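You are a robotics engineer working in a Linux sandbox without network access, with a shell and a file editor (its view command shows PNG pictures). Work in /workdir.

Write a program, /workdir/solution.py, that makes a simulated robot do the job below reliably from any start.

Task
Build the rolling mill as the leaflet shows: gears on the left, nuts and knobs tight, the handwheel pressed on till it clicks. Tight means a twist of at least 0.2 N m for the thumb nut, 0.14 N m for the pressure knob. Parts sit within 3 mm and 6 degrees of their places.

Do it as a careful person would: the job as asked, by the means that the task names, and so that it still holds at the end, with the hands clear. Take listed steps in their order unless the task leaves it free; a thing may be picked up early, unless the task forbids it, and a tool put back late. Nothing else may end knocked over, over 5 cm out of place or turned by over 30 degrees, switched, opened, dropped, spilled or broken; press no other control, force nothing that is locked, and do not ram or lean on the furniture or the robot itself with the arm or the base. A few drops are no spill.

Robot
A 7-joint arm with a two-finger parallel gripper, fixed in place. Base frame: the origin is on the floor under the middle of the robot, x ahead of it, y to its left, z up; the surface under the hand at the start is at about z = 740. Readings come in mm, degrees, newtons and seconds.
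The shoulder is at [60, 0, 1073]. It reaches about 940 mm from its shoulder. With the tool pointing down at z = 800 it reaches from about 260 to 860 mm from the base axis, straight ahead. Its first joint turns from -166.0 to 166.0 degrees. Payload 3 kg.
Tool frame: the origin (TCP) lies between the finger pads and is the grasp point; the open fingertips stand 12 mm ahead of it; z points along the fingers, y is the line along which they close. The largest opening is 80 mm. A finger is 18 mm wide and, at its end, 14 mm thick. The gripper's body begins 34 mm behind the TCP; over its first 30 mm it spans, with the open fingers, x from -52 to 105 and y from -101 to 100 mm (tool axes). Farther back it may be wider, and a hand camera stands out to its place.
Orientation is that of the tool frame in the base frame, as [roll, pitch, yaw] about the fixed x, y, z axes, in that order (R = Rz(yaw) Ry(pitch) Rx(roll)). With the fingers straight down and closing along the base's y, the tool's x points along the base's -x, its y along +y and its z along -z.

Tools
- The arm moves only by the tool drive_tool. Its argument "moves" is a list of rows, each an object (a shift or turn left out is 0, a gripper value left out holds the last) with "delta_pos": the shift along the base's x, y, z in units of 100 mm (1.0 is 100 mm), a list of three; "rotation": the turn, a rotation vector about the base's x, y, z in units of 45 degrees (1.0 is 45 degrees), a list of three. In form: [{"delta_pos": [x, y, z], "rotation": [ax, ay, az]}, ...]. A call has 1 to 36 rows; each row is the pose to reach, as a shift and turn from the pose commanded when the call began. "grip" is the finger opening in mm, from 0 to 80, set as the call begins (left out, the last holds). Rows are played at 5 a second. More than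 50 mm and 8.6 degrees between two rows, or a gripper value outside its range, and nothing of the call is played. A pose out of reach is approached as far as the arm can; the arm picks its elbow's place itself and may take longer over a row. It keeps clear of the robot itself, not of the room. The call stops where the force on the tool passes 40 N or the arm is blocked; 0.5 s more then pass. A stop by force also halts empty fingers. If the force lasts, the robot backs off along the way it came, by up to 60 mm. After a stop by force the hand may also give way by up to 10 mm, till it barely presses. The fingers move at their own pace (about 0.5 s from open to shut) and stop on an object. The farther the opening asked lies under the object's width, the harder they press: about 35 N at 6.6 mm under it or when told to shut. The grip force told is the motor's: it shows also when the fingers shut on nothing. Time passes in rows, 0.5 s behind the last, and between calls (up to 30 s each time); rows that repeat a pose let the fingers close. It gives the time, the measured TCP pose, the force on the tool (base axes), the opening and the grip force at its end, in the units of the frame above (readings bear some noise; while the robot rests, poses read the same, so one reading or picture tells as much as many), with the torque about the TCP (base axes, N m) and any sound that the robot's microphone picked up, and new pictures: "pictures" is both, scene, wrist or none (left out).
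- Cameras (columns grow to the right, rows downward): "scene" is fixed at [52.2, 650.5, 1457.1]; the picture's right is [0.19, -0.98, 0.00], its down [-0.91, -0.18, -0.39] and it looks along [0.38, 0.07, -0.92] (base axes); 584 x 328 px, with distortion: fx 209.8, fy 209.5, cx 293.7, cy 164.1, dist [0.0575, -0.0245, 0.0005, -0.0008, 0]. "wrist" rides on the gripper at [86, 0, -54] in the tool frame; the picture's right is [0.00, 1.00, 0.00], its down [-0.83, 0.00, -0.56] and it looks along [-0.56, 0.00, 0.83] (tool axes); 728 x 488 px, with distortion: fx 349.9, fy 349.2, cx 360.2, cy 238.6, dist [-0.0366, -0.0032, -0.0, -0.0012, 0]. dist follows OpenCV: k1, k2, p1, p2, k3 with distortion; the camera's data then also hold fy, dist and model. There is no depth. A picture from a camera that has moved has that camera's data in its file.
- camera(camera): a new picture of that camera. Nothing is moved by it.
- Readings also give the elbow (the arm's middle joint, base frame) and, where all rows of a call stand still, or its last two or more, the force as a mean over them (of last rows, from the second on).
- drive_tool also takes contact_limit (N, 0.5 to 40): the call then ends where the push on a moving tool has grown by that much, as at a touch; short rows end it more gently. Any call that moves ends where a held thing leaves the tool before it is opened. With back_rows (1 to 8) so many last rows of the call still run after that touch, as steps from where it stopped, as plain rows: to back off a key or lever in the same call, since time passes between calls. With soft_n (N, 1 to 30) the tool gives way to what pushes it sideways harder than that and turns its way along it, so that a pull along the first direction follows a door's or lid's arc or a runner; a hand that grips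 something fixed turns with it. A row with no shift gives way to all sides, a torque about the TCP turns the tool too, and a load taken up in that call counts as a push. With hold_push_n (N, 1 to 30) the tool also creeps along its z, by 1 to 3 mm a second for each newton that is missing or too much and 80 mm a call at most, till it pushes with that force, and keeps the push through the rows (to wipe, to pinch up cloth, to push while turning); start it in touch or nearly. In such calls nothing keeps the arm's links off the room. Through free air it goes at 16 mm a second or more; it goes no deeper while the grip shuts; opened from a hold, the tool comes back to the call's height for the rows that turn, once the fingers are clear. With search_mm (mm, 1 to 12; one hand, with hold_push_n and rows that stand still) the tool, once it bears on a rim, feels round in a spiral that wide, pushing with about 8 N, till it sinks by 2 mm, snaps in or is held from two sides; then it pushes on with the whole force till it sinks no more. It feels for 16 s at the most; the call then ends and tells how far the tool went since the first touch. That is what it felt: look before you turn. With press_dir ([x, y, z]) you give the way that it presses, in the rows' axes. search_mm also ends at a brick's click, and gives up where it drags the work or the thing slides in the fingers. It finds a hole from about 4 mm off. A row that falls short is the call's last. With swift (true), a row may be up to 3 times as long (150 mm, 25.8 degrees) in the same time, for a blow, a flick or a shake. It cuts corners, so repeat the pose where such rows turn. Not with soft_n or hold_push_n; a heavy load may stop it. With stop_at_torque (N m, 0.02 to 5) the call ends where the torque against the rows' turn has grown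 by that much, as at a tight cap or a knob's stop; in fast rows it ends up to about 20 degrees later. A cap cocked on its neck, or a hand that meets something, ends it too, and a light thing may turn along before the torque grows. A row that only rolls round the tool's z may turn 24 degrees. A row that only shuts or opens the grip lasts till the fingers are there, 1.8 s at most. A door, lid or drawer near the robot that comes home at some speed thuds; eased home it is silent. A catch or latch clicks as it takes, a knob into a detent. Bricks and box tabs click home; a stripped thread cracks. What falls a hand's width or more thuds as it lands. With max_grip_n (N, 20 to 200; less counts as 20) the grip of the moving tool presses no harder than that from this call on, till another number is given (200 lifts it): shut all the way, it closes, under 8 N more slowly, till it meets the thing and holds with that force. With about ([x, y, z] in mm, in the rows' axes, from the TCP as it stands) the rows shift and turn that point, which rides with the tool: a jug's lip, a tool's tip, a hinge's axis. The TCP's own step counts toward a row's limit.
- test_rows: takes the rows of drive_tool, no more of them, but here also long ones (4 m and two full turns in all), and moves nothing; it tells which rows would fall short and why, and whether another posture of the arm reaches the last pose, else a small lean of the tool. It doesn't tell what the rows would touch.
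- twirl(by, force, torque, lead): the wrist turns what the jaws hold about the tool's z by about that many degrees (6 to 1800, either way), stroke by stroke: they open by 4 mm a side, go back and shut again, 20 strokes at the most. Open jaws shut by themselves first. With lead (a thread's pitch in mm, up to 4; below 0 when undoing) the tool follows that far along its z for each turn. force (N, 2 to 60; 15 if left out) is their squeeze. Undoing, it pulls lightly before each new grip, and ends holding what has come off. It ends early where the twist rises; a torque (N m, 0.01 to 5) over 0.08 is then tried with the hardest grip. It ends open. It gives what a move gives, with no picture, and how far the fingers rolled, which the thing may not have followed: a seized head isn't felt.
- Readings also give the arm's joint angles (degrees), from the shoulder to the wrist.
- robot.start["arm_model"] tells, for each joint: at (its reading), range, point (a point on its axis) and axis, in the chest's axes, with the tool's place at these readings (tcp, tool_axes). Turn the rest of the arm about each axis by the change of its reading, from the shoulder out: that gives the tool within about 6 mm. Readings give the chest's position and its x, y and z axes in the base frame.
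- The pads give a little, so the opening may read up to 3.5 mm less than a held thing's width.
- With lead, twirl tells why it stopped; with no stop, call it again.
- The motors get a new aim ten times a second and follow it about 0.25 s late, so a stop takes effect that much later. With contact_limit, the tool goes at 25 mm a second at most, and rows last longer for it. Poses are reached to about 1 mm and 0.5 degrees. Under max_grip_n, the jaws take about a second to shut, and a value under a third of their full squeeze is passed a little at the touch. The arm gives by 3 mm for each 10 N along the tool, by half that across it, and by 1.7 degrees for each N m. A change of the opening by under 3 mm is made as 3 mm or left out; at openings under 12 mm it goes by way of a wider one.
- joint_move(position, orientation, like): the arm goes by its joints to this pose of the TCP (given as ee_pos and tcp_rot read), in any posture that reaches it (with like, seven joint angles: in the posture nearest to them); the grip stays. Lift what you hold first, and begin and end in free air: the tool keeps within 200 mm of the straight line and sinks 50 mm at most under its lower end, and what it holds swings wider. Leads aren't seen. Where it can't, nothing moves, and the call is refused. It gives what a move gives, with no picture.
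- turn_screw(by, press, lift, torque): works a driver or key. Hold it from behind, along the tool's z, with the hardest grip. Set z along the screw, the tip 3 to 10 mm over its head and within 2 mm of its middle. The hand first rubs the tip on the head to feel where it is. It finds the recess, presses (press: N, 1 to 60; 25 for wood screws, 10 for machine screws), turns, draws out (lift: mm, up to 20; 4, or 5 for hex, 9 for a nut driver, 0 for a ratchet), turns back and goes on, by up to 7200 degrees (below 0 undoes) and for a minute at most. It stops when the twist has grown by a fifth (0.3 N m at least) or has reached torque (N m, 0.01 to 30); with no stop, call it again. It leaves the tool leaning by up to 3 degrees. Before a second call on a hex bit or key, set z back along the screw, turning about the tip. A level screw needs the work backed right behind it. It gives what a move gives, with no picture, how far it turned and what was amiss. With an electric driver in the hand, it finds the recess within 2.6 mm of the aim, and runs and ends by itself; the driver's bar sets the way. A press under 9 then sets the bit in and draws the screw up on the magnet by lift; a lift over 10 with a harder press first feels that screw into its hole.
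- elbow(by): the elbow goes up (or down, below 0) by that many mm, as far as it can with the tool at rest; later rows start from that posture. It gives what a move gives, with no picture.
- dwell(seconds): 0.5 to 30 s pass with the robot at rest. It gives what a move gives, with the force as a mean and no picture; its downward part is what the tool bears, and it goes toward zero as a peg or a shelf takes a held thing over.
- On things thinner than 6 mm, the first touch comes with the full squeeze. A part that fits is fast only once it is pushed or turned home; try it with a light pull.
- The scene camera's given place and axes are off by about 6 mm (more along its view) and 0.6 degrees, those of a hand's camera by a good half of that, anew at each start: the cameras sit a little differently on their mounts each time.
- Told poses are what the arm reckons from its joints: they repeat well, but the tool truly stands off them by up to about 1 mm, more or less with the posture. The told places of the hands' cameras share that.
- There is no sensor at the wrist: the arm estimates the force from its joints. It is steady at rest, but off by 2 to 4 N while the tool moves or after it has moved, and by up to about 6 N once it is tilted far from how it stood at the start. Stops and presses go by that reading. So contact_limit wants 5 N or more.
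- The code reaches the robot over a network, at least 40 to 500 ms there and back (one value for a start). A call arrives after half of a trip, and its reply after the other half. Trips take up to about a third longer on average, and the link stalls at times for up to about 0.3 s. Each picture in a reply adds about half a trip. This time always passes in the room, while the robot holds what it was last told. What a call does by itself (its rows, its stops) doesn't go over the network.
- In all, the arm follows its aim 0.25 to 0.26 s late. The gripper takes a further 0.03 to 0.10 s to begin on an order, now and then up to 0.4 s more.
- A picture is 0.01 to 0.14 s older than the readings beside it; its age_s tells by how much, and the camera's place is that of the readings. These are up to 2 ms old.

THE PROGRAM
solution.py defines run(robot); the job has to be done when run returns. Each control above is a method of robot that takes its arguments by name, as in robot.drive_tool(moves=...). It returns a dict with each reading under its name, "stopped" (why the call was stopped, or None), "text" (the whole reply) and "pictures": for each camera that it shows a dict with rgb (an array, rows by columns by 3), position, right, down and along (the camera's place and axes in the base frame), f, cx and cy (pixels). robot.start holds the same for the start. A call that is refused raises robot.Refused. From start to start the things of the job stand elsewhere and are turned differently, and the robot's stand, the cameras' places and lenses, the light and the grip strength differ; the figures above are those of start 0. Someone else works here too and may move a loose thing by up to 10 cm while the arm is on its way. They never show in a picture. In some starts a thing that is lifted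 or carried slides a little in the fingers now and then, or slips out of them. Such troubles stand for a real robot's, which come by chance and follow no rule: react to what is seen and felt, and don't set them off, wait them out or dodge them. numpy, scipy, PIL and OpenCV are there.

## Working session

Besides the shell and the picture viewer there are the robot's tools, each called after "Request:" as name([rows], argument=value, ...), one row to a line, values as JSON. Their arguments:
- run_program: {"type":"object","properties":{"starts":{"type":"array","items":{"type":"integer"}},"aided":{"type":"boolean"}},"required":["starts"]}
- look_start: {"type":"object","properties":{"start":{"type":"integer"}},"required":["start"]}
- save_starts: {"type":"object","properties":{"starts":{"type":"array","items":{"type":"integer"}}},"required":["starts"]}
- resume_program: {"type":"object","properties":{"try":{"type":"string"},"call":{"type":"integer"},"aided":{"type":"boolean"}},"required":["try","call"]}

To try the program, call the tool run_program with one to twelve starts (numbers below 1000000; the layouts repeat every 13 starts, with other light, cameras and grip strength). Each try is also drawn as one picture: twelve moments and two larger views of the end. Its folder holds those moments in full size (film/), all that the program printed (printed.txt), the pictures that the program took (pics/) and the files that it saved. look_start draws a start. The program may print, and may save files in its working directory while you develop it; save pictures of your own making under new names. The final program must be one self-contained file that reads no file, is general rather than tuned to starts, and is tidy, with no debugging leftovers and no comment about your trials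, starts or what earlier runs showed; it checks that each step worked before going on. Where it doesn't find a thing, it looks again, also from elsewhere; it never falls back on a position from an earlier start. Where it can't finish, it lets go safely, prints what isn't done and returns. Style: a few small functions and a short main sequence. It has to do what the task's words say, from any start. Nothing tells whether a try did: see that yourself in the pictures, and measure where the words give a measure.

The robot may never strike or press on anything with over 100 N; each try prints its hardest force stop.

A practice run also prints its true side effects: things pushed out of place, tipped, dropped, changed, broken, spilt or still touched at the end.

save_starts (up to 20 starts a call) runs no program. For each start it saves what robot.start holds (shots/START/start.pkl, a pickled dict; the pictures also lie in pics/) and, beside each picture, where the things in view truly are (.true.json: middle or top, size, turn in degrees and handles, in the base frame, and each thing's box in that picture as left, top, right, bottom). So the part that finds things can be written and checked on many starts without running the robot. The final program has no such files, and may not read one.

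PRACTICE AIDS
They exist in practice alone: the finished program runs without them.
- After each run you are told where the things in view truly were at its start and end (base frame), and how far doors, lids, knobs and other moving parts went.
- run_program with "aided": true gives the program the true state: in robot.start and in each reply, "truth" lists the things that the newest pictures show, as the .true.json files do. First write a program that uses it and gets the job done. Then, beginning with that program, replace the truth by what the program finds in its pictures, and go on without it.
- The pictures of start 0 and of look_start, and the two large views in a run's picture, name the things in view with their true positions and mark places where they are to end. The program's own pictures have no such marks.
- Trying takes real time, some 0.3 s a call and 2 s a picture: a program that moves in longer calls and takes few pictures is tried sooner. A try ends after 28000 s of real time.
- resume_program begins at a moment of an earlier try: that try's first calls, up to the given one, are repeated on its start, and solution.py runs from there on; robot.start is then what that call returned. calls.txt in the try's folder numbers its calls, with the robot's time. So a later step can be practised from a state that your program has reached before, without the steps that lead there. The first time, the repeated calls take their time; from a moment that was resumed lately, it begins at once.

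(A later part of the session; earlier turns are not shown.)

```bash
cd /workdir; wc -l src/*; cat src/h_job.py
```

```text
  175 src/a_geom.py
  111 src/b_parts.py
  204 src/c_view.py
  246 src/d_bench.py
  217 src/e_arm.py
  253 src/f_ways.py
  254 src/g_grips.py
  196 src/h_job.py
 1656 total


# ---------------------------------------------------------------- mounting

TOPS = dict(short=18, tall=33, black=28, grooved=16, plain=16, bridge=31.5)  # the heights at which parts are pushed home
Thread = namedtuple("Thread", "hand top opening torque")  # the heights of the hand and of the top when tight
THREADS = dict(nut=Thread(16, 15, 34, 0.3), knob=Thread(-2, 0, 42, 0.25))
WOUND_BACK, WOUND_UP = -175, 95  # the last joint's angles between which a stroke goes


def mill_place(arm, bench, seat):
    """The held part's place on the mill, turned as suits the arm; one that gets screwed leaves room for a whole stroke."""
    kind, ways = arm.held.kind, Ways(arm, bench)
    options = []
    for number, alike in enumerate(ALIKE[kind] if ALIKE[kind] is SPINS else ALIKE[kind][:1 + (ALIKE[kind] is not ROLLS)]):
        place = Place(bench.one("mill"), seat @ alike, FITTINGS[kind].entry)
        goals = [seat_of(place) @ shift(z=lead) @ inv(arm.in_hand) for lead in (place.entry + 16, 0)]
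        chain = ways.joints.posture(goals)
        if chain is not None and ways.hand_room(goals[0]) > 1:
            options.append((abs(chain[0, 6] - WOUND_BACK) if kind in THREADS else number, number, place))
            if kind not in THREADS:
                break
    if not options:
        raise Trouble(f"the arm cannot bring the {NAMES[kind]} to its place")
    return min(options)[2]


def insert(arm, bench, place):
    """Pushes the held part towards its seat. A thread is started and tried with a light pull; the wheel has to click."""
    thing, fitting, way = arm.held, FITTINGS[arm.held.kind], -seat_of(place)[:3, 2]
    arm.sounds = ""
    enter(arm, bench, place)
    for may_feel in (True, False):
        arm.press(way, min(depth_left(thing, place) + 6, arm.tool[2, 3] - TABLE - fitting.lowest), fitting.force)
        went_in = depth_left(thing, place) < fitting.near and (thing.kind != "wheel" or arm.sounds)
        if went_in or not (may_feel and arm.feel_in(way)):
            break
    if went_in and thing.kind in THREADS:
        stroke(arm, thing, THREADS[thing.kind].torque)
        went_in = arm.press(-way, 4, 7, 1) > 1.5
    if not went_in:
        arm.line(shift(*(depth_left(thing, place) - place.entry - 10) * way) @ arm.tool, 10)
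        raise Trouble(f"the {NAMES[thing.kind]} did not go into its place")


def put_in(arm, bench, kind, seat):
    """Fetches a part and leaves it in its place, though perhaps not yet home."""
    thing = fetch(arm, bench, kind, seat)
    if not arm.held:
        thing.seat = seat
        return thing
    insert(arm, bench, mill_place(arm, bench, seat))
    thing.seat = seat
    arm.release(arm.gap + 9)
    if kind not in THREADS:
        arm.line(arm.tool @ shift(z=-30), 15)
    return thing


def feel_top(arm, bench, tool, above, gap, force):
    """Comes down with the fingertips towards a pose; gives how much higher than that they are stopped."""
    spread(arm, bench, gap)
    travel(arm, bench, shift(z=above) @ tool, tool)
    arm.settle(shift(z=above) @ tool)
    beyond = 4 + 0.3 * force
    return arm.press(DOWNWARD, above + beyond, force) - beyond


def push_home(arm, bench, thing):
    """Pushes a part down with the fingertips and feels that it is home. A short bearing lies too deep for the hand,
    so one finger reaches into its groove from the side, and leaves it sideways."""
    mill, seat = bench.one("mill").frame, thing.seat
    side, top, above = np.sign(seat[0, 3]), seat[2, 3] + TOPS[thing.kind], thing.frame[2, 3] - TABLE - seat[2, 3] + 8
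    if thing.kind == "short":
        tools = [mill @ shift(side * out, -27, top - 1) @ turn(z=90 - 90 * side) @ turn(y=lean) @ DOWN @ shift(9, 0, -12)
                 for lean, out in ((45, 47.5), (40, 50.4), (35, 55), (30, 59.7))]
        tool = next((tool for tool in tools if Ways(arm, bench).reaches([shift(z=110) @ tool, tool])), tools[-1])
        high = feel_top(arm, bench, tool, above + 2, 40, 32)
        arm.line(shift(*mill[:3, :3] @ (side * 24, 0, 6)) @ arm.tool, 6)
    else:
        way, force = (ACROSS, 32) if side else (ALONG, 15)
        high = feel_top(arm, bench, mill @ shift(seat[0, 3], 0, top + 12) @ way, above, 0, force)
    thing.frame = mill @ shift(z=max(high, 0)) @ seat
    if high < (-9 if side else -5):
        arm.lost = thing
        raise Trouble(f"the {NAMES[thing.kind]} is not in its place")
    if high > 3:
        raise Trouble(f"the {NAMES[thing.kind]} stays {high:.0f} mm above its seat")


def stroke(arm, thing, torque, slowly=False):
    """Turns a nut or knob on about its own axis; gives whether it held against the torque."""
    about = (thing.frame - arm.tool)[:3, 3] * (1, 1, 0)
    by, step = (45, 3) if slowly else (WOUND_UP - arm.angles[6], 18)
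    return "torque" in (arm.roll(by, step, by / 290, stop_at_torque=torque, about=about.tolist()) or "")


def regrip(arm, thing, thread, axis):
    """Opens, winds the wrist back and takes hold again."""
    arm.release(thread.opening)
    arm.roll(WOUND_BACK - arm.angles[6])
    arm.settle(shift(*axis[:3, 3]) @ shift(z=thread.hand) @ turn(z=heading(-arm.tool[:3, 0])) @ DOWN, 5)
    arm.grip(0)
    if abs(arm.gap - MOUNTING_GRIPS[thing.kind][0].width) > 3:
        arm.lost = thing
        raise Trouble(f"the {NAMES[thing.kind]} is not on its thread")


def tighten(arm, bench, thing):
    """Screws a nut or knob down till it holds against the torque twice running, and feels that it is down."""
    thread, axis, holds = THREADS[thing.kind], bench.one("mill").frame @ thing.seat, 0
    thing.frame = axis
    if norm((arm.tool - axis)[:2, 3]) > 4 or arm.tool[2, 3] > axis[2, 3] + thread.hand + 22:
        spread(arm, bench, thread.opening)
        travel(arm, bench, axis @ shift(z=thread.hand) @ ALONG)
    for _ in range(16):
        regrip(arm, thing, thread, axis)
        holds = holds + 1 if stroke(arm, thing, thread.torque, slowly=holds > 0) else 0
        if holds == 3:
            break
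    let_go(arm, thread.opening, 28)
    top = shift(*axis[:3, 3]) @ shift(z=thread.top + 12) @ turn(z=heading(-arm.tool[:3, 0])) @ DOWN
    high = feel_top(arm, bench, top, 13, 13, 7)
    if high > 2.5:
        raise Trouble(f"the {NAMES[thing.kind]} stays {high:.0f} mm above its seat")


def put_away(arm, bench):
    """Sets the held part down in the handiest way that works."""
    thing = arm.held
    for rank in range(len(RESTS[thing.kind])):
        ways = Ways(arm, bench)
        place = place_for(ways, thing, places(ways, bench, thing, rank), Grip(inv(arm.in_hand), arm.gap))
        with contextlib.suppress(Trouble):
            if place:
                set_down(arm, bench, place)
        if not arm.held:
            return
    raise Trouble(f"there is no place to set the {NAMES[thing.kind]} down")


def recover(arm, bench):
    """Gets the hand free and empty after a trouble, and looks for a part that was lost."""
    arm.rise(min(arm.tool[2, 3] + 40, TABLE + 250))
    if arm.held:
        put_away(arm, bench)
    if arm.lost:
        lost, arm.lost = arm.lost, None
        bench.drop(lost)
        bench.fallen.add(lost.kind)
        spread(arm, bench, 80)
        bench.update(look_around(arm, bench, np.r_[lost.middle[:2], TABLE + 40], 4, 300))


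def persist(arm, bench, action, failure):
    """Does something, and takes it up again after a trouble."""
    for attempt in range(8):
        try:
            if attempt:
                recover(arm, bench)
            return action()
        except Trouble as trouble:
            print(f"Trying again: {trouble}.")
    raise Stuck(failure)


def mount(arm, bench, kind, seat):
    """Does one of the leaflet's steps, or what is left of it."""
    thing = next((thing for thing in bench.all(kind) if thing.seat is seat), None) or put_in(arm, bench, kind, seat)
    if kind in THREADS:
        tighten(arm, bench, thing)
    elif kind in TOPS:
        push_home(arm, bench, thing)


def withdraw(arm, bench):
    """Leaves the hand empty and well above the work."""
    arm.lost = None
    recover(arm, bench)
    arm.rise(TABLE + 260)


def run(robot):
    arm, bench, steps = Arm(robot), Bench(), list(STEPS)
    try:
        persist(arm, bench, lambda: take_stock(arm, bench), "the mill's base could not be made out")
        for kind, seat in STEPS:
            persist(arm, bench, lambda: mount(arm, bench, kind, seat), f"the {NAMES[kind]} could not be mounted")
            del steps[0]
        print("The rolling mill is built.")
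    except Stuck as reason:
        print(f"Stopped: {reason}. Not mounted: {', '.join(NAMES[kind] for kind, _ in steps)}.")
    try:
        persist(arm, bench, lambda: withdraw(arm, bench), "the hand could not be freed")
    except Stuck as reason:
        print(f"Stopped: {reason}.")
```

```bash
cd /workdir; cat src/e_arm.py src/f_ways.py
```

```text
# ---------------------------------------------------------------- the arm

DOWN = turn(y=180)  # fingers down, the camera on the side of -x and looking towards +x
DOWNWARD = DOWN[:3, 2]
LENS = shift(86, 0, -54) @ turn(y=-34.2)  # the hand camera in the tool's frame, looking along its z
HAND = Shape([Block(*([(x * thick, y * 102, z) for x, y in SQUARE] for thick, z in ((19, -34), (31, -60))), PAPER),
              box(PAPER, 62, 204, -105, -60), box(PAPER, 25, 32, -85, -49, -39.5), box(PAPER, 56, 20, -98, -75, 53),
              box(BLACK, 45, 45, -25, 1).at(LENS), rod(PAPER, 104, -235, -105)])


class Joints:
    """The arm's kinematics, from the model that the robot gives."""

    def __init__(self, start):
        model = start["arm_model"]
        chest = pose(np.array(start["chest axes"]).T, start["chest position"])
        self.zero, self.limits = np.array(model["at"], float), np.array(model["range"], float)
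        self.points, self.axes = moved(chest, model["point"]), unit(np.array(model["axis"]) @ chest[:3, :3].T)
        self.tool = chest @ pose(np.array(model["tool_axes"]).T, model["tcp"])
        self.shoulder = self.points[0]

    def forward(self, angles):
        """The tool's pose, and each joint's place and axis."""
        frame, points, axes = np.eye(4), [], []
        for point, axis, by in zip(self.points, self.axes, np.radians(angles - self.zero)):
            points.append(frame[:3, :3] @ point + frame[:3, 3])
            axes.append(frame[:3, :3] @ axis)
            rotation = cv2.Rodrigues(axis * by)[0]
            frame = frame @ pose(rotation, point - rotation @ point)
        return frame @ self.tool, np.array(points), np.array(axes)

    def solve(self, goal, angles):
        """Angles near the given ones that reach the goal with the third joint left as it is, or None."""
        angles, others = np.array(angles, float), [0, 1, 3, 4, 5, 6]
        for _ in range(25):
            tool, points, axes = self.forward(angles)
            miss = np.r_[(goal[:3, 3] - tool[:3, 3]) / 300, cv2.Rodrigues(goal[:3, :3] @ tool[:3, :3].T)[0].ravel()]
            if norm(miss) < 2e-3:
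                return angles
            jacobian = np.c_[np.cross(axes, tool[:3, 3] - points) / 300, axes][others].T
            step = np.linalg.solve(jacobian.T @ jacobian + 1e-3 * np.eye(6), jacobian.T @ miss)
            angles[others] += np.degrees(step) / max(1, 2 * abs(step).max())
        return None

    def follow(self, angles, goals):
        """The angles at each of the goals in turn; None if one is out of reach."""
        chain = [angles]
        for goal in goals:
            chain.append(self.solve(goal, chain[-1]))
            if chain[-1] is None:
                return None
        return np.array(chain[1:])

    def slack(self, chain):
        """How far the angles stay from the joints' limits and from a stretched elbow."""
        return min((chain - self.limits[:, 0]).min(), (self.limits[:, 1] - chain).min(), chain[:, 3].min() - 38)

    def span(self, goal):
        """How far the goal puts the wrist from the shoulder."""
        return norm(goal[:3, 3] - 207 * goal[:3, 2] - self.shoulder)

    def near(self, goal):
        return self.span(goal) < 805

    def strain(self, goal):
        """A cost for a goal that winds the last joint far from the middle of its range, or folds the arm tightly."""
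        winding = (heading(goal[:3, 3] - self.shoulder) - heading(-goal[:3, 0]) - self.limits[6].mean() + 180) % 360 - 180
        return abs(winding / 80) ** 3 + max(0, 350 - self.span(goal)) / 2

    def posture(self, goals):
        """Elbow-up angles for goals that follow each other, or None."""
        if not all(map(self.near, goals)):
            return None
        bearing, roll_middle = heading(goals[0][:3, 3] - self.shoulder), self.limits[6].mean()
        best, best_cost = None, np.inf
        for swing in (0, 25, -25, 50, -50, 75, -75):
            chain = self.follow([bearing - swing, 20, swing, 115, 0, 55, bearing - heading(-goals[0][:3, 0])], goals)
            if chain is not None and abs(np.diff(chain, axis=0)).max(initial=0) < 90:
                chain[:, 6] -= 360 * round((chain[:, 6].mean() - roll_middle) / 360)
                cost = abs(swing) + 6 * max(0, 12 - self.slack(chain))
                if self.slack(chain) > 3 and cost < best_cost:
                    best, best_cost = chain, cost
            if best_cost <= abs(swing) + 25:
                break
        return best


class Arm:
    """The robot's controls, and what it holds."""

    def __init__(self, robot):
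        self.robot, self.joints, self.mount = robot, Joints(robot.start), np.eye(4)
        self.held, self.lost, self.in_hand, self.held_gap, self.sounds = None, None, np.eye(4), 0.0, ""
        self.note(robot.start)

    def note(self, reply):
        """Takes in the readings; gives why the call was stopped, or None."""
        self.reply, self.gap, self.force = reply, reply["finger_gap"], np.array(reply["contact_force"])
        self.tool = pose(Rotation.from_euler("xyz", reply["tcp_rot"], degrees=True).as_matrix(), reply["ee_pos"])
        self.angles, self.sounds = np.array(reply["joint angles"], float), self.sounds + str(reply.get("heard") or "")
        if self.held:
            self.held.frame = self.tool @ self.in_hand
            if self.gap < self.held_gap - 5:
                self.lost, self.held = self.held, None
                raise Trouble(f"the {NAMES[self.lost.kind]} slipped out of the fingers")
        return reply["stopped"]

    def call(self, control, **arguments):
        try:
            return self.note(getattr(self.robot, control)(**arguments))
        except self.robot.Refused as refusal:
            raise Trouble(refusal) from None

    def drive(self, way, spin, count, **options):
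        """Shifts and turns the tool in so many even rows; gives why it stopped short, or None."""
        for first in range(0, count, 34):
            parts = np.arange(1, min(34, count - first) + 1) / count
            rows = [{"delta_pos": (way * part / 100).tolist(), "rotation": (spin * part / 45).tolist()} for part in parts]
            stopped = self.call("drive_tool", moves=rows + rows[-1:], **options)
            if stopped:
                return stopped
        return None

    def line(self, goal, step=30, **options):
        way, spin = goal[:3, 3] - self.tool[:3, 3], rotvec(goal @ inv(self.tool))
        return self.drive(way, spin, int(max(norm(way) / step, norm(spin) / 8)) + 1, **options)

    @property
    def strayed(self):
        """Whether the elbow has swung far aside, which matters more when it leans back towards the robot."""
        return abs(self.angles[2]) > (45 if self.angles[1] < -25 else 80)

    def at(self, goal, within):
        return apart(goal, self.tool) < within and norm(rotvec(goal @ inv(self.tool))) < 0.8 * within

    def trace(self, goals):
        """Takes the tool through poses that lie a row apart; gives whether it got through."""
        for first in range(0, len(goals), 20):
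            stretch = goals[max(first - 1, 0):first + 20]
            rows = [{"delta_pos": ((goal - self.tool)[:3, 3] / 100).tolist(), "rotation": (rotvec(goal @ inv(self.tool)) / 45).tolist()}
                    for goal in stretch]
            stopped = self.call("drive_tool", moves=rows + rows[-1:])
            if "force" in (stopped or ""):
                raise Trouble(stopped)
            if not self.at(stretch[-1], 6):
                return False
        return True

    def settle(self, goal, step=30):
        """Moves straight to the goal and takes out what is left of the miss."""
        for _ in range(2):
            stopped = not self.at(goal, 0.5) and self.line(goal, step)
            if stopped:
                raise Trouble(stopped)
        if not self.at(goal, 4):
            raise Trouble("the arm falls short")

    def press(self, way, distance, limit, step=2.0):
        """Pushes on along the way, till the force against the tool reaches the limit, and eases off; gives the distance left."""
        start, rest, left = self.tool[:3, 3], self.force, distance
        for _ in range(6):
            spare, before = limit - (rest - self.force) @ way, left
            if spare < 4 or left < 0.6:
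                break
            stopped = self.drive(way * left, np.zeros(3), int(left / step) + 1, contact_limit=float(np.clip(spare, 5, 38)))
            left = distance - (self.tool[:3, 3] - start) @ way
            if stopped and before - left < 1:
                break
        push = (rest - self.force) @ way
        if push > 7:
            self.drive(-way * 0.25 * push, np.zeros(3), 2)
        return left

    def feel_in(self, way):
        """Feels round on the rim of an opening; gives whether the held thing is in it."""
        start = self.tool
        stopped = self.call("drive_tool", moves=[{}] * 3, hold_push_n=8, search_mm=4, press_dir=way.tolist())
        return "two sides" in (stopped or "") or (self.tool - start)[:3, 3] @ way > 2

    def rise(self, height):
        if self.tool[2, 3] < height - 1:
            self.line(shift(z=height - self.tool[2, 3]) @ self.tool)

    def roll(self, by, step=24, sink=0.0, **options):
        return self.drive(self.tool[:3, 2] * sink, self.tool[:3, 2] * by, int(abs(by) / step) + 1, **options)

    def swing(self, goal, angles):
        """Goes to a pose by the joints, in the posture nearest to the angles; gives why it did not get there, or None."""
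        yaw = heading(goal[:3, 0])
        level = turn(z=-yaw) @ goal
        tilts = [heading((level[1, 1], -level[1, 2])), heading((level[0, 0], -level[2, 0])), yaw]
        try:
            return self.note(self.robot.joint_move(position=goal[:3, 3].tolist(), orientation=tilts, like=angles.tolist()))
        except self.robot.Refused as refusal:
            return str(refusal)

    def grip(self, gap):
        self.call("drive_tool", moves=[{}] * 3, grip=float(min(gap, 80)))

    def hold(self, thing, grip):
        """Shuts the fingers on a thing, which they draw into their middle."""
        self.grip(0)
        if abs(self.gap - grip.width) > 2.5:
            raise Trouble(f"the fingers did not close on the {NAMES[thing.kind]}")
        miss = inv(self.tool) @ thing.frame @ grip.tool
        self.in_hand = shift(miss[0, 3], 0, miss[2, 3]) @ turn(y=rotvec(miss)[1]) @ inv(grip.tool)
        self.held, self.held_gap = thing, self.gap

    def release(self, gap):
        self.held = None
        self.grip(gap)

    def look(self):
        reply = self.robot.camera(camera="wrist")
        return View(reply["pictures"]["wrist"], self.mount, self.tool, self.gap)


# ---------------------------------------------------------------- free ways, and places to look from

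def raised(frame, height):
    return shift(z=max(0.0, height - frame[2, 3])) @ frame


def aimed(target, bearing, lean, distance):
    """The tool's pose that has the camera look at the target, along the bearing and `lean` off straight down."""
    return shift(*target) @ turn(z=bearing) @ turn(y=-lean) @ DOWN @ shift(z=-distance) @ inv(LENS)


def polar(tool):
    """A pose as its bearing, reach and height from the robot's foot, two angles of lean, and its roll."""
    local = turn(z=-heading(tool[:3, 3])) @ tool
    lean = unit(np.cross(DOWNWARD, local[:3, 2])) * angle(DOWNWARD, local[:3, 2])
    return np.r_[heading(tool[:3, 3]), local[0, 3], local[2, 3], lean[:2], heading((inv(turn(*lean) @ DOWN) @ local)[:, 0])]


def arc(start, end, roll):
    """Poses a row apart that lead round the robot from start to end, while the tool rolls by about `roll`."""
    def poses(count):
        return [turn(z=bearing) @ shift(reach, 0, height) @ turn(x, y) @ DOWN @ turn(z=z)
                for bearing, reach, height, x, y, z in np.linspace(first, last, count + 1)]

    first, last = polar(start), polar(end)
    last[5] += 360 * round((first[5] + roll - last[5]) / 360)
    rough = poses(12)
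    return poses(int(12 * max(max(apart(a, b) / 40, norm(rotvec(a @ inv(b))) / 7.2) for a, b in zip(rough, rough[1:]))) + 1)[1:]


def hand_shapes(gap):
    return [(finger_shape(round(gap)), np.eye(4)), (HAND, np.eye(4))]


def headroom(tool, shapes):
    """How far the shapes that ride on the tool stay above the table."""
    return min((shape.corners @ (tool[2] @ frame)[:3]).min() + (tool[2] @ frame)[3] for shape, frame in shapes) - TABLE


class Ways:
    """Tells where the hand and the arm have room among the things known just now."""

    def __init__(self, arm, bench):
        self.arm, self.joints = arm, arm.joints
        self.cloud = np.vstack([np.zeros((0, 3))] + [moved(thing.frame, thing.shape.skin)
                                                     for thing in bench.things if thing is not arm.held])
        self.load = hand_shapes(arm.gap) + ([(arm.held.shape, arm.in_hand)] if arm.held else [])

    def room(self, tool, shapes):
        """The gap that the shapes which ride on the tool leave to the things; the hand's body counts as 3 mm stouter."""
        local = moved(inv(tool), self.cloud[abs(self.cloud - tool[:3, 3]).max(1) < 260])
        return min(shape.room(moved(inv(frame), local), 30) - 3 * (shape is HAND) for shape, frame in shapes)

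    def hand_room(self, tool):
        return min(headroom(tool, self.load), self.room(tool, self.load))

    def arm_room(self, angles):
        """The gap that the forearm and the wrist leave to the table and the things."""
        points = self.joints.forward(angles)[1]
        balls = np.vstack([np.linspace(points[3], points[4], 8), (points[4] + points[6]) / 2])
        tall = self.cloud[self.cloud[:, 2] > balls[:, 2].min() - 110]
        return min(balls[:, 2].min() - TABLE, norm(tall[:, None] - balls, axis=2).min(initial=1e3)) - 58

    def reaches(self, goals):
        chain = self.joints.posture(goals)
        return chain is not None and min(map(self.arm_room, chain)) > 0

    def route(self, goals):
        """The lowest height at which the way to the first goal is free, and a posture there that serves
        the other goals too. None if there is none."""
        arm, goal = self.arm, goals[0]
        for height in TABLE + np.array([0, 60, 85, 110, 140, 170, 200, 240, 280, 330, 390]):
            start, end = raised(arm.tool, height), raised(goal, height)
            chain = self.joints.posture([end, *goals]) if min(self.hand_room(start), self.hand_room(end)) > 14 else None
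            if chain is None or self.arm_room(chain[0]) < 20:
                continue
            path = arc(start, end, chain[0, 6] - arm.angles[6])
            halves = [pose(a[:3, :3], (a + b)[:3, 3] / 2) for a, b in zip(path, [start] + path)]
            if all(self.hand_room(tool) > 13 for tool in path + halves):
                return height, chain[0]
        return None


def unwind(arm, roll):
    """Brings the arm by its joints into a plain posture high above the table, with the last joint near `roll`, if it can."""
    arm.rise(TABLE + 330)
    bearing = np.clip(heading(arm.tool[:3, 3] - arm.joints.shoulder), -45, 75)
    for reach, more in ((480, 0), (540, -30)) if arm.tool[2, 3] > TABLE + 240 else ():
        home = shift(*arm.joints.shoulder[:2], TABLE + 370) @ turn(z=bearing + more) @ shift(reach) @ turn(z=-np.clip(roll, -170, 80)) @ DOWN
        if not arm.swing(home, arm.joints.posture([home])[0]):
            return


def travel(arm, bench, *goals):
    """Goes to the first goal through free air. An arm whose elbow has strayed, or which falls short, is unwound."""
    def route():
        found = Ways(arm, bench).route(goals)
        if found is None:
            raise Trouble("no free way leads there")
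        return found

    height, posture = route()
    for wound in (arm.strayed, True):
        if wound:
            unwind(arm, posture[6])
            height, posture = route()
        arm.rise(height)
        if arm.trace(arc(arm.tool, raised(goals[0], height), posture[6] - arm.angles[6])):
            stopped = not arm.at(goals[0], 3) and arm.line(goals[0])
            if stopped:
                raise Trouble(stopped)
            if arm.at(goals[0], 5):
                return
    raise Trouble("the arm falls short")


def spread(arm, bench, gap):
    """Sets the empty fingers to an opening, after rising to where there is room for that."""
    ways, gaps = Ways(arm, bench), np.linspace(arm.gap, min(gap, 80), 3)
    if abs(gaps[2] - gaps[0]) > 1.5:
        rise = next(z for z in range(0, 600, 15) if all(ways.room(shift(z=z) @ arm.tool, hand_shapes(each)) > 6 for each in gaps))
        if rise:
            arm.line(shift(z=rise) @ arm.tool)
        arm.grip(gap)


def look_around(arm, bench, target, count, distance=240, about=None):
    """Pictures of a place from directions well apart, in which little hides it (or the thing that it is about)."""
    ways, views = Ways(arm, bench), []
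    marks = moved(about.frame, about.shape.skin[::7]) if about else target + np.c_[15 * SQUARE, [0] * 4]
    bearing, others = heading(target - arm.joints.shoulder), [thing for thing in bench.things if thing is not about]
    options = []
    for turned, lean, farther in itertools.product(range(0, 360, 45), (8, 32, 48), (0, 90)):
        tool = aimed(target, bearing + turned, lean, distance + farther)
        eye = moved(tool, LENS[:3, 3])
        if arm.joints.near(tool) and ways.hand_room(tool) > 25:
            hidden = np.any([each.shape.hides(moved(inv(each.frame), marks), moved(inv(each.frame), eye)) for each in others] +
                            [np.zeros(len(marks))], 0).mean()
            options.append((tool, eye, -100 * hidden - 0.4 * (abs(lean - 32) + farther) - 0.03 * norm(rotvec(tool @ inv(arm.tool)))
                            - arm.joints.strain(tool)))
    while options and len(views) < count:
        spread = [min([60] + [angle(eye - target, view.eye - target) for view in views]) for _, eye, _ in options]
        tool, _, _ = options.pop(int(np.argmax([option[2] + more for option, more in zip(options, spread)])))
        if ways.route([tool]):
            travel(arm, bench, tool)
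            views.append(arm.look())
    return views


# ---------------------------------------------------------------- taking stock

def overlook(arm, bench, targets, distance, turned=180):
    """Pictures from straight above those of the targets that the hand gets to."""
    views = []
    for target in targets:
        ways, bearing = Ways(arm, bench), heading(target - arm.joints.shoulder)
        for more, lean in ((turned, 0), (180, -15), (180, 15), (180, -30)):
            tool = aimed(target, bearing + more, lean, distance)
            if ways.hand_room(tool) > 25 and ways.route([tool]):
                travel(arm, bench, tool)
                views.append(arm.look())
                break
    return views


def find_mill(arm, bench):
    """Looks over the table from high up for the mill's base and the leaflet."""
    unwind(arm, -170)
    spread(arm, bench, 80)
    views, foot = [], shift(*arm.joints.shoulder[:2], TABLE)
    for reach, bearings in ((560, (85, 55, 25, -5)), (660, (100, 70, 40, 10, -20, -50))):
        views += overlook(arm, bench, [moved(foot @ turn(z=bearing), (reach, 0, 0)) for bearing in bearings], 480)
        bench.table = find_table(views)
        bench.search(views, ["mill"])
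        if bench.one("mill"):
            break
    mill = bench.one("mill")
    if not mill:
        raise Trouble("the mill's base was not found")
    mill.frame = shift(*mill.frame[:2, 3], TABLE) @ turn(z=heading(mill.frame[:, 0]))
    bench.note_leaflet(views)
    return views


def true_camera(arm, bench, views):
    """Fits the mill's base and the camera's mount together, from all sides and from where the hand will work."""
    mill = bench.one("mill")
    around, close = look_around(arm, bench, mill.middle, 4, 280, mill), []
    for yaw in range(0, 360, 90):
        tool = mill.frame @ turn(z=yaw) @ shift(-15, 0, 175) @ DOWN
        if Ways(arm, bench).route([tool]):
            travel(arm, bench, tool)
            close.append(arm.look())
    if len(around) < 3:
        raise Trouble("the hand does not get round the mill's base")
    bench.prepare(views + around + close, mill)
    mill.frame = np.mean([view.cover(mill.shape, mill.frame, 30)[0] for view in around], 0)
    used = around + showing_views(views, mill.middle)
    for more, blurs in (([], (10, 8, 8, 6, 6, 6, 4, 4, 3, 2, 2, 2)), (close, (6, 4, 4, 3, 3, 2, 2, 1.5, 1.5, 1, 1, 1))):
        for view in more:
            view.mount = around[0].mount
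        mill.frame = fit(used + more, mill.shape, mill.frame, LEVEL, blurs=blurs, calibrate=True)
    if judge(around, mill.shape, mill.frame).edges < 0.45:
        raise Trouble("the camera could not be trued on the mill's base")
    arm.mount = around[0].mount
    for view in views:
        view.mount = arm.mount
    return around


def survey(arm, bench, earlier=(), turned=180):
    """Looks over the table round the mill, and finds what is missing."""
    mill = bench.one("mill").frame
    places = [(-270, -110), (-270, 90), (0, 110), (290, 130), (290, -110), (0, -170)]
    views = overlook(arm, bench, [moved(mill, (x, y, 0)) for x, y in places], 360, turned)
    if earlier:
        bench.table = find_table(views + earlier)
        bench.note_leaflet(views + earlier)
    bench.search(views + list(earlier), COUNTS)
    return views


def take_stock(arm, bench):
    bench.things = []
    views = find_mill(arm, bench)
    survey(arm, bench, views + true_camera(arm, bench, views))


def locate(arm, bench, kind):
    """A loose part of the kind, as it shows from near by just now, and those views."""
    turns, mill = [180, 90, 270], bench.one("mill")
    spread(arm, bench, 80)
    for _ in range(9):
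        doubtful = [thing for thing in bench.loose(*lookalikes(kind)) if len(bench.all(thing.kind)) > COUNTS[thing.kind]]
        known = sorted(bench.loose(kind), key=lambda thing: (not thing.perched, thing.rank, apart(thing.frame, mill.frame))) or doubtful
        if not known and not turns:
            break
        if not known:
            survey(arm, bench, turned=turns.pop(0))
            if kind in bench.missing():
                bench.update(look_around(arm, bench, mill.middle, 5, 270))
            continue
        spot = known[0].middle
        views = look_around(arm, bench, spot, 2 + known[0].perched, 210, known[0])
        thing = bench.review(views, known[0])
        bench.update(views)
        if thing and thing.kind == kind:
            return thing, views
        if not thing and kind in bench.missing():
            bench.update(look_around(arm, bench, spot, 2, 380))
    raise Stuck(f"no {NAMES[kind]} was found")
```

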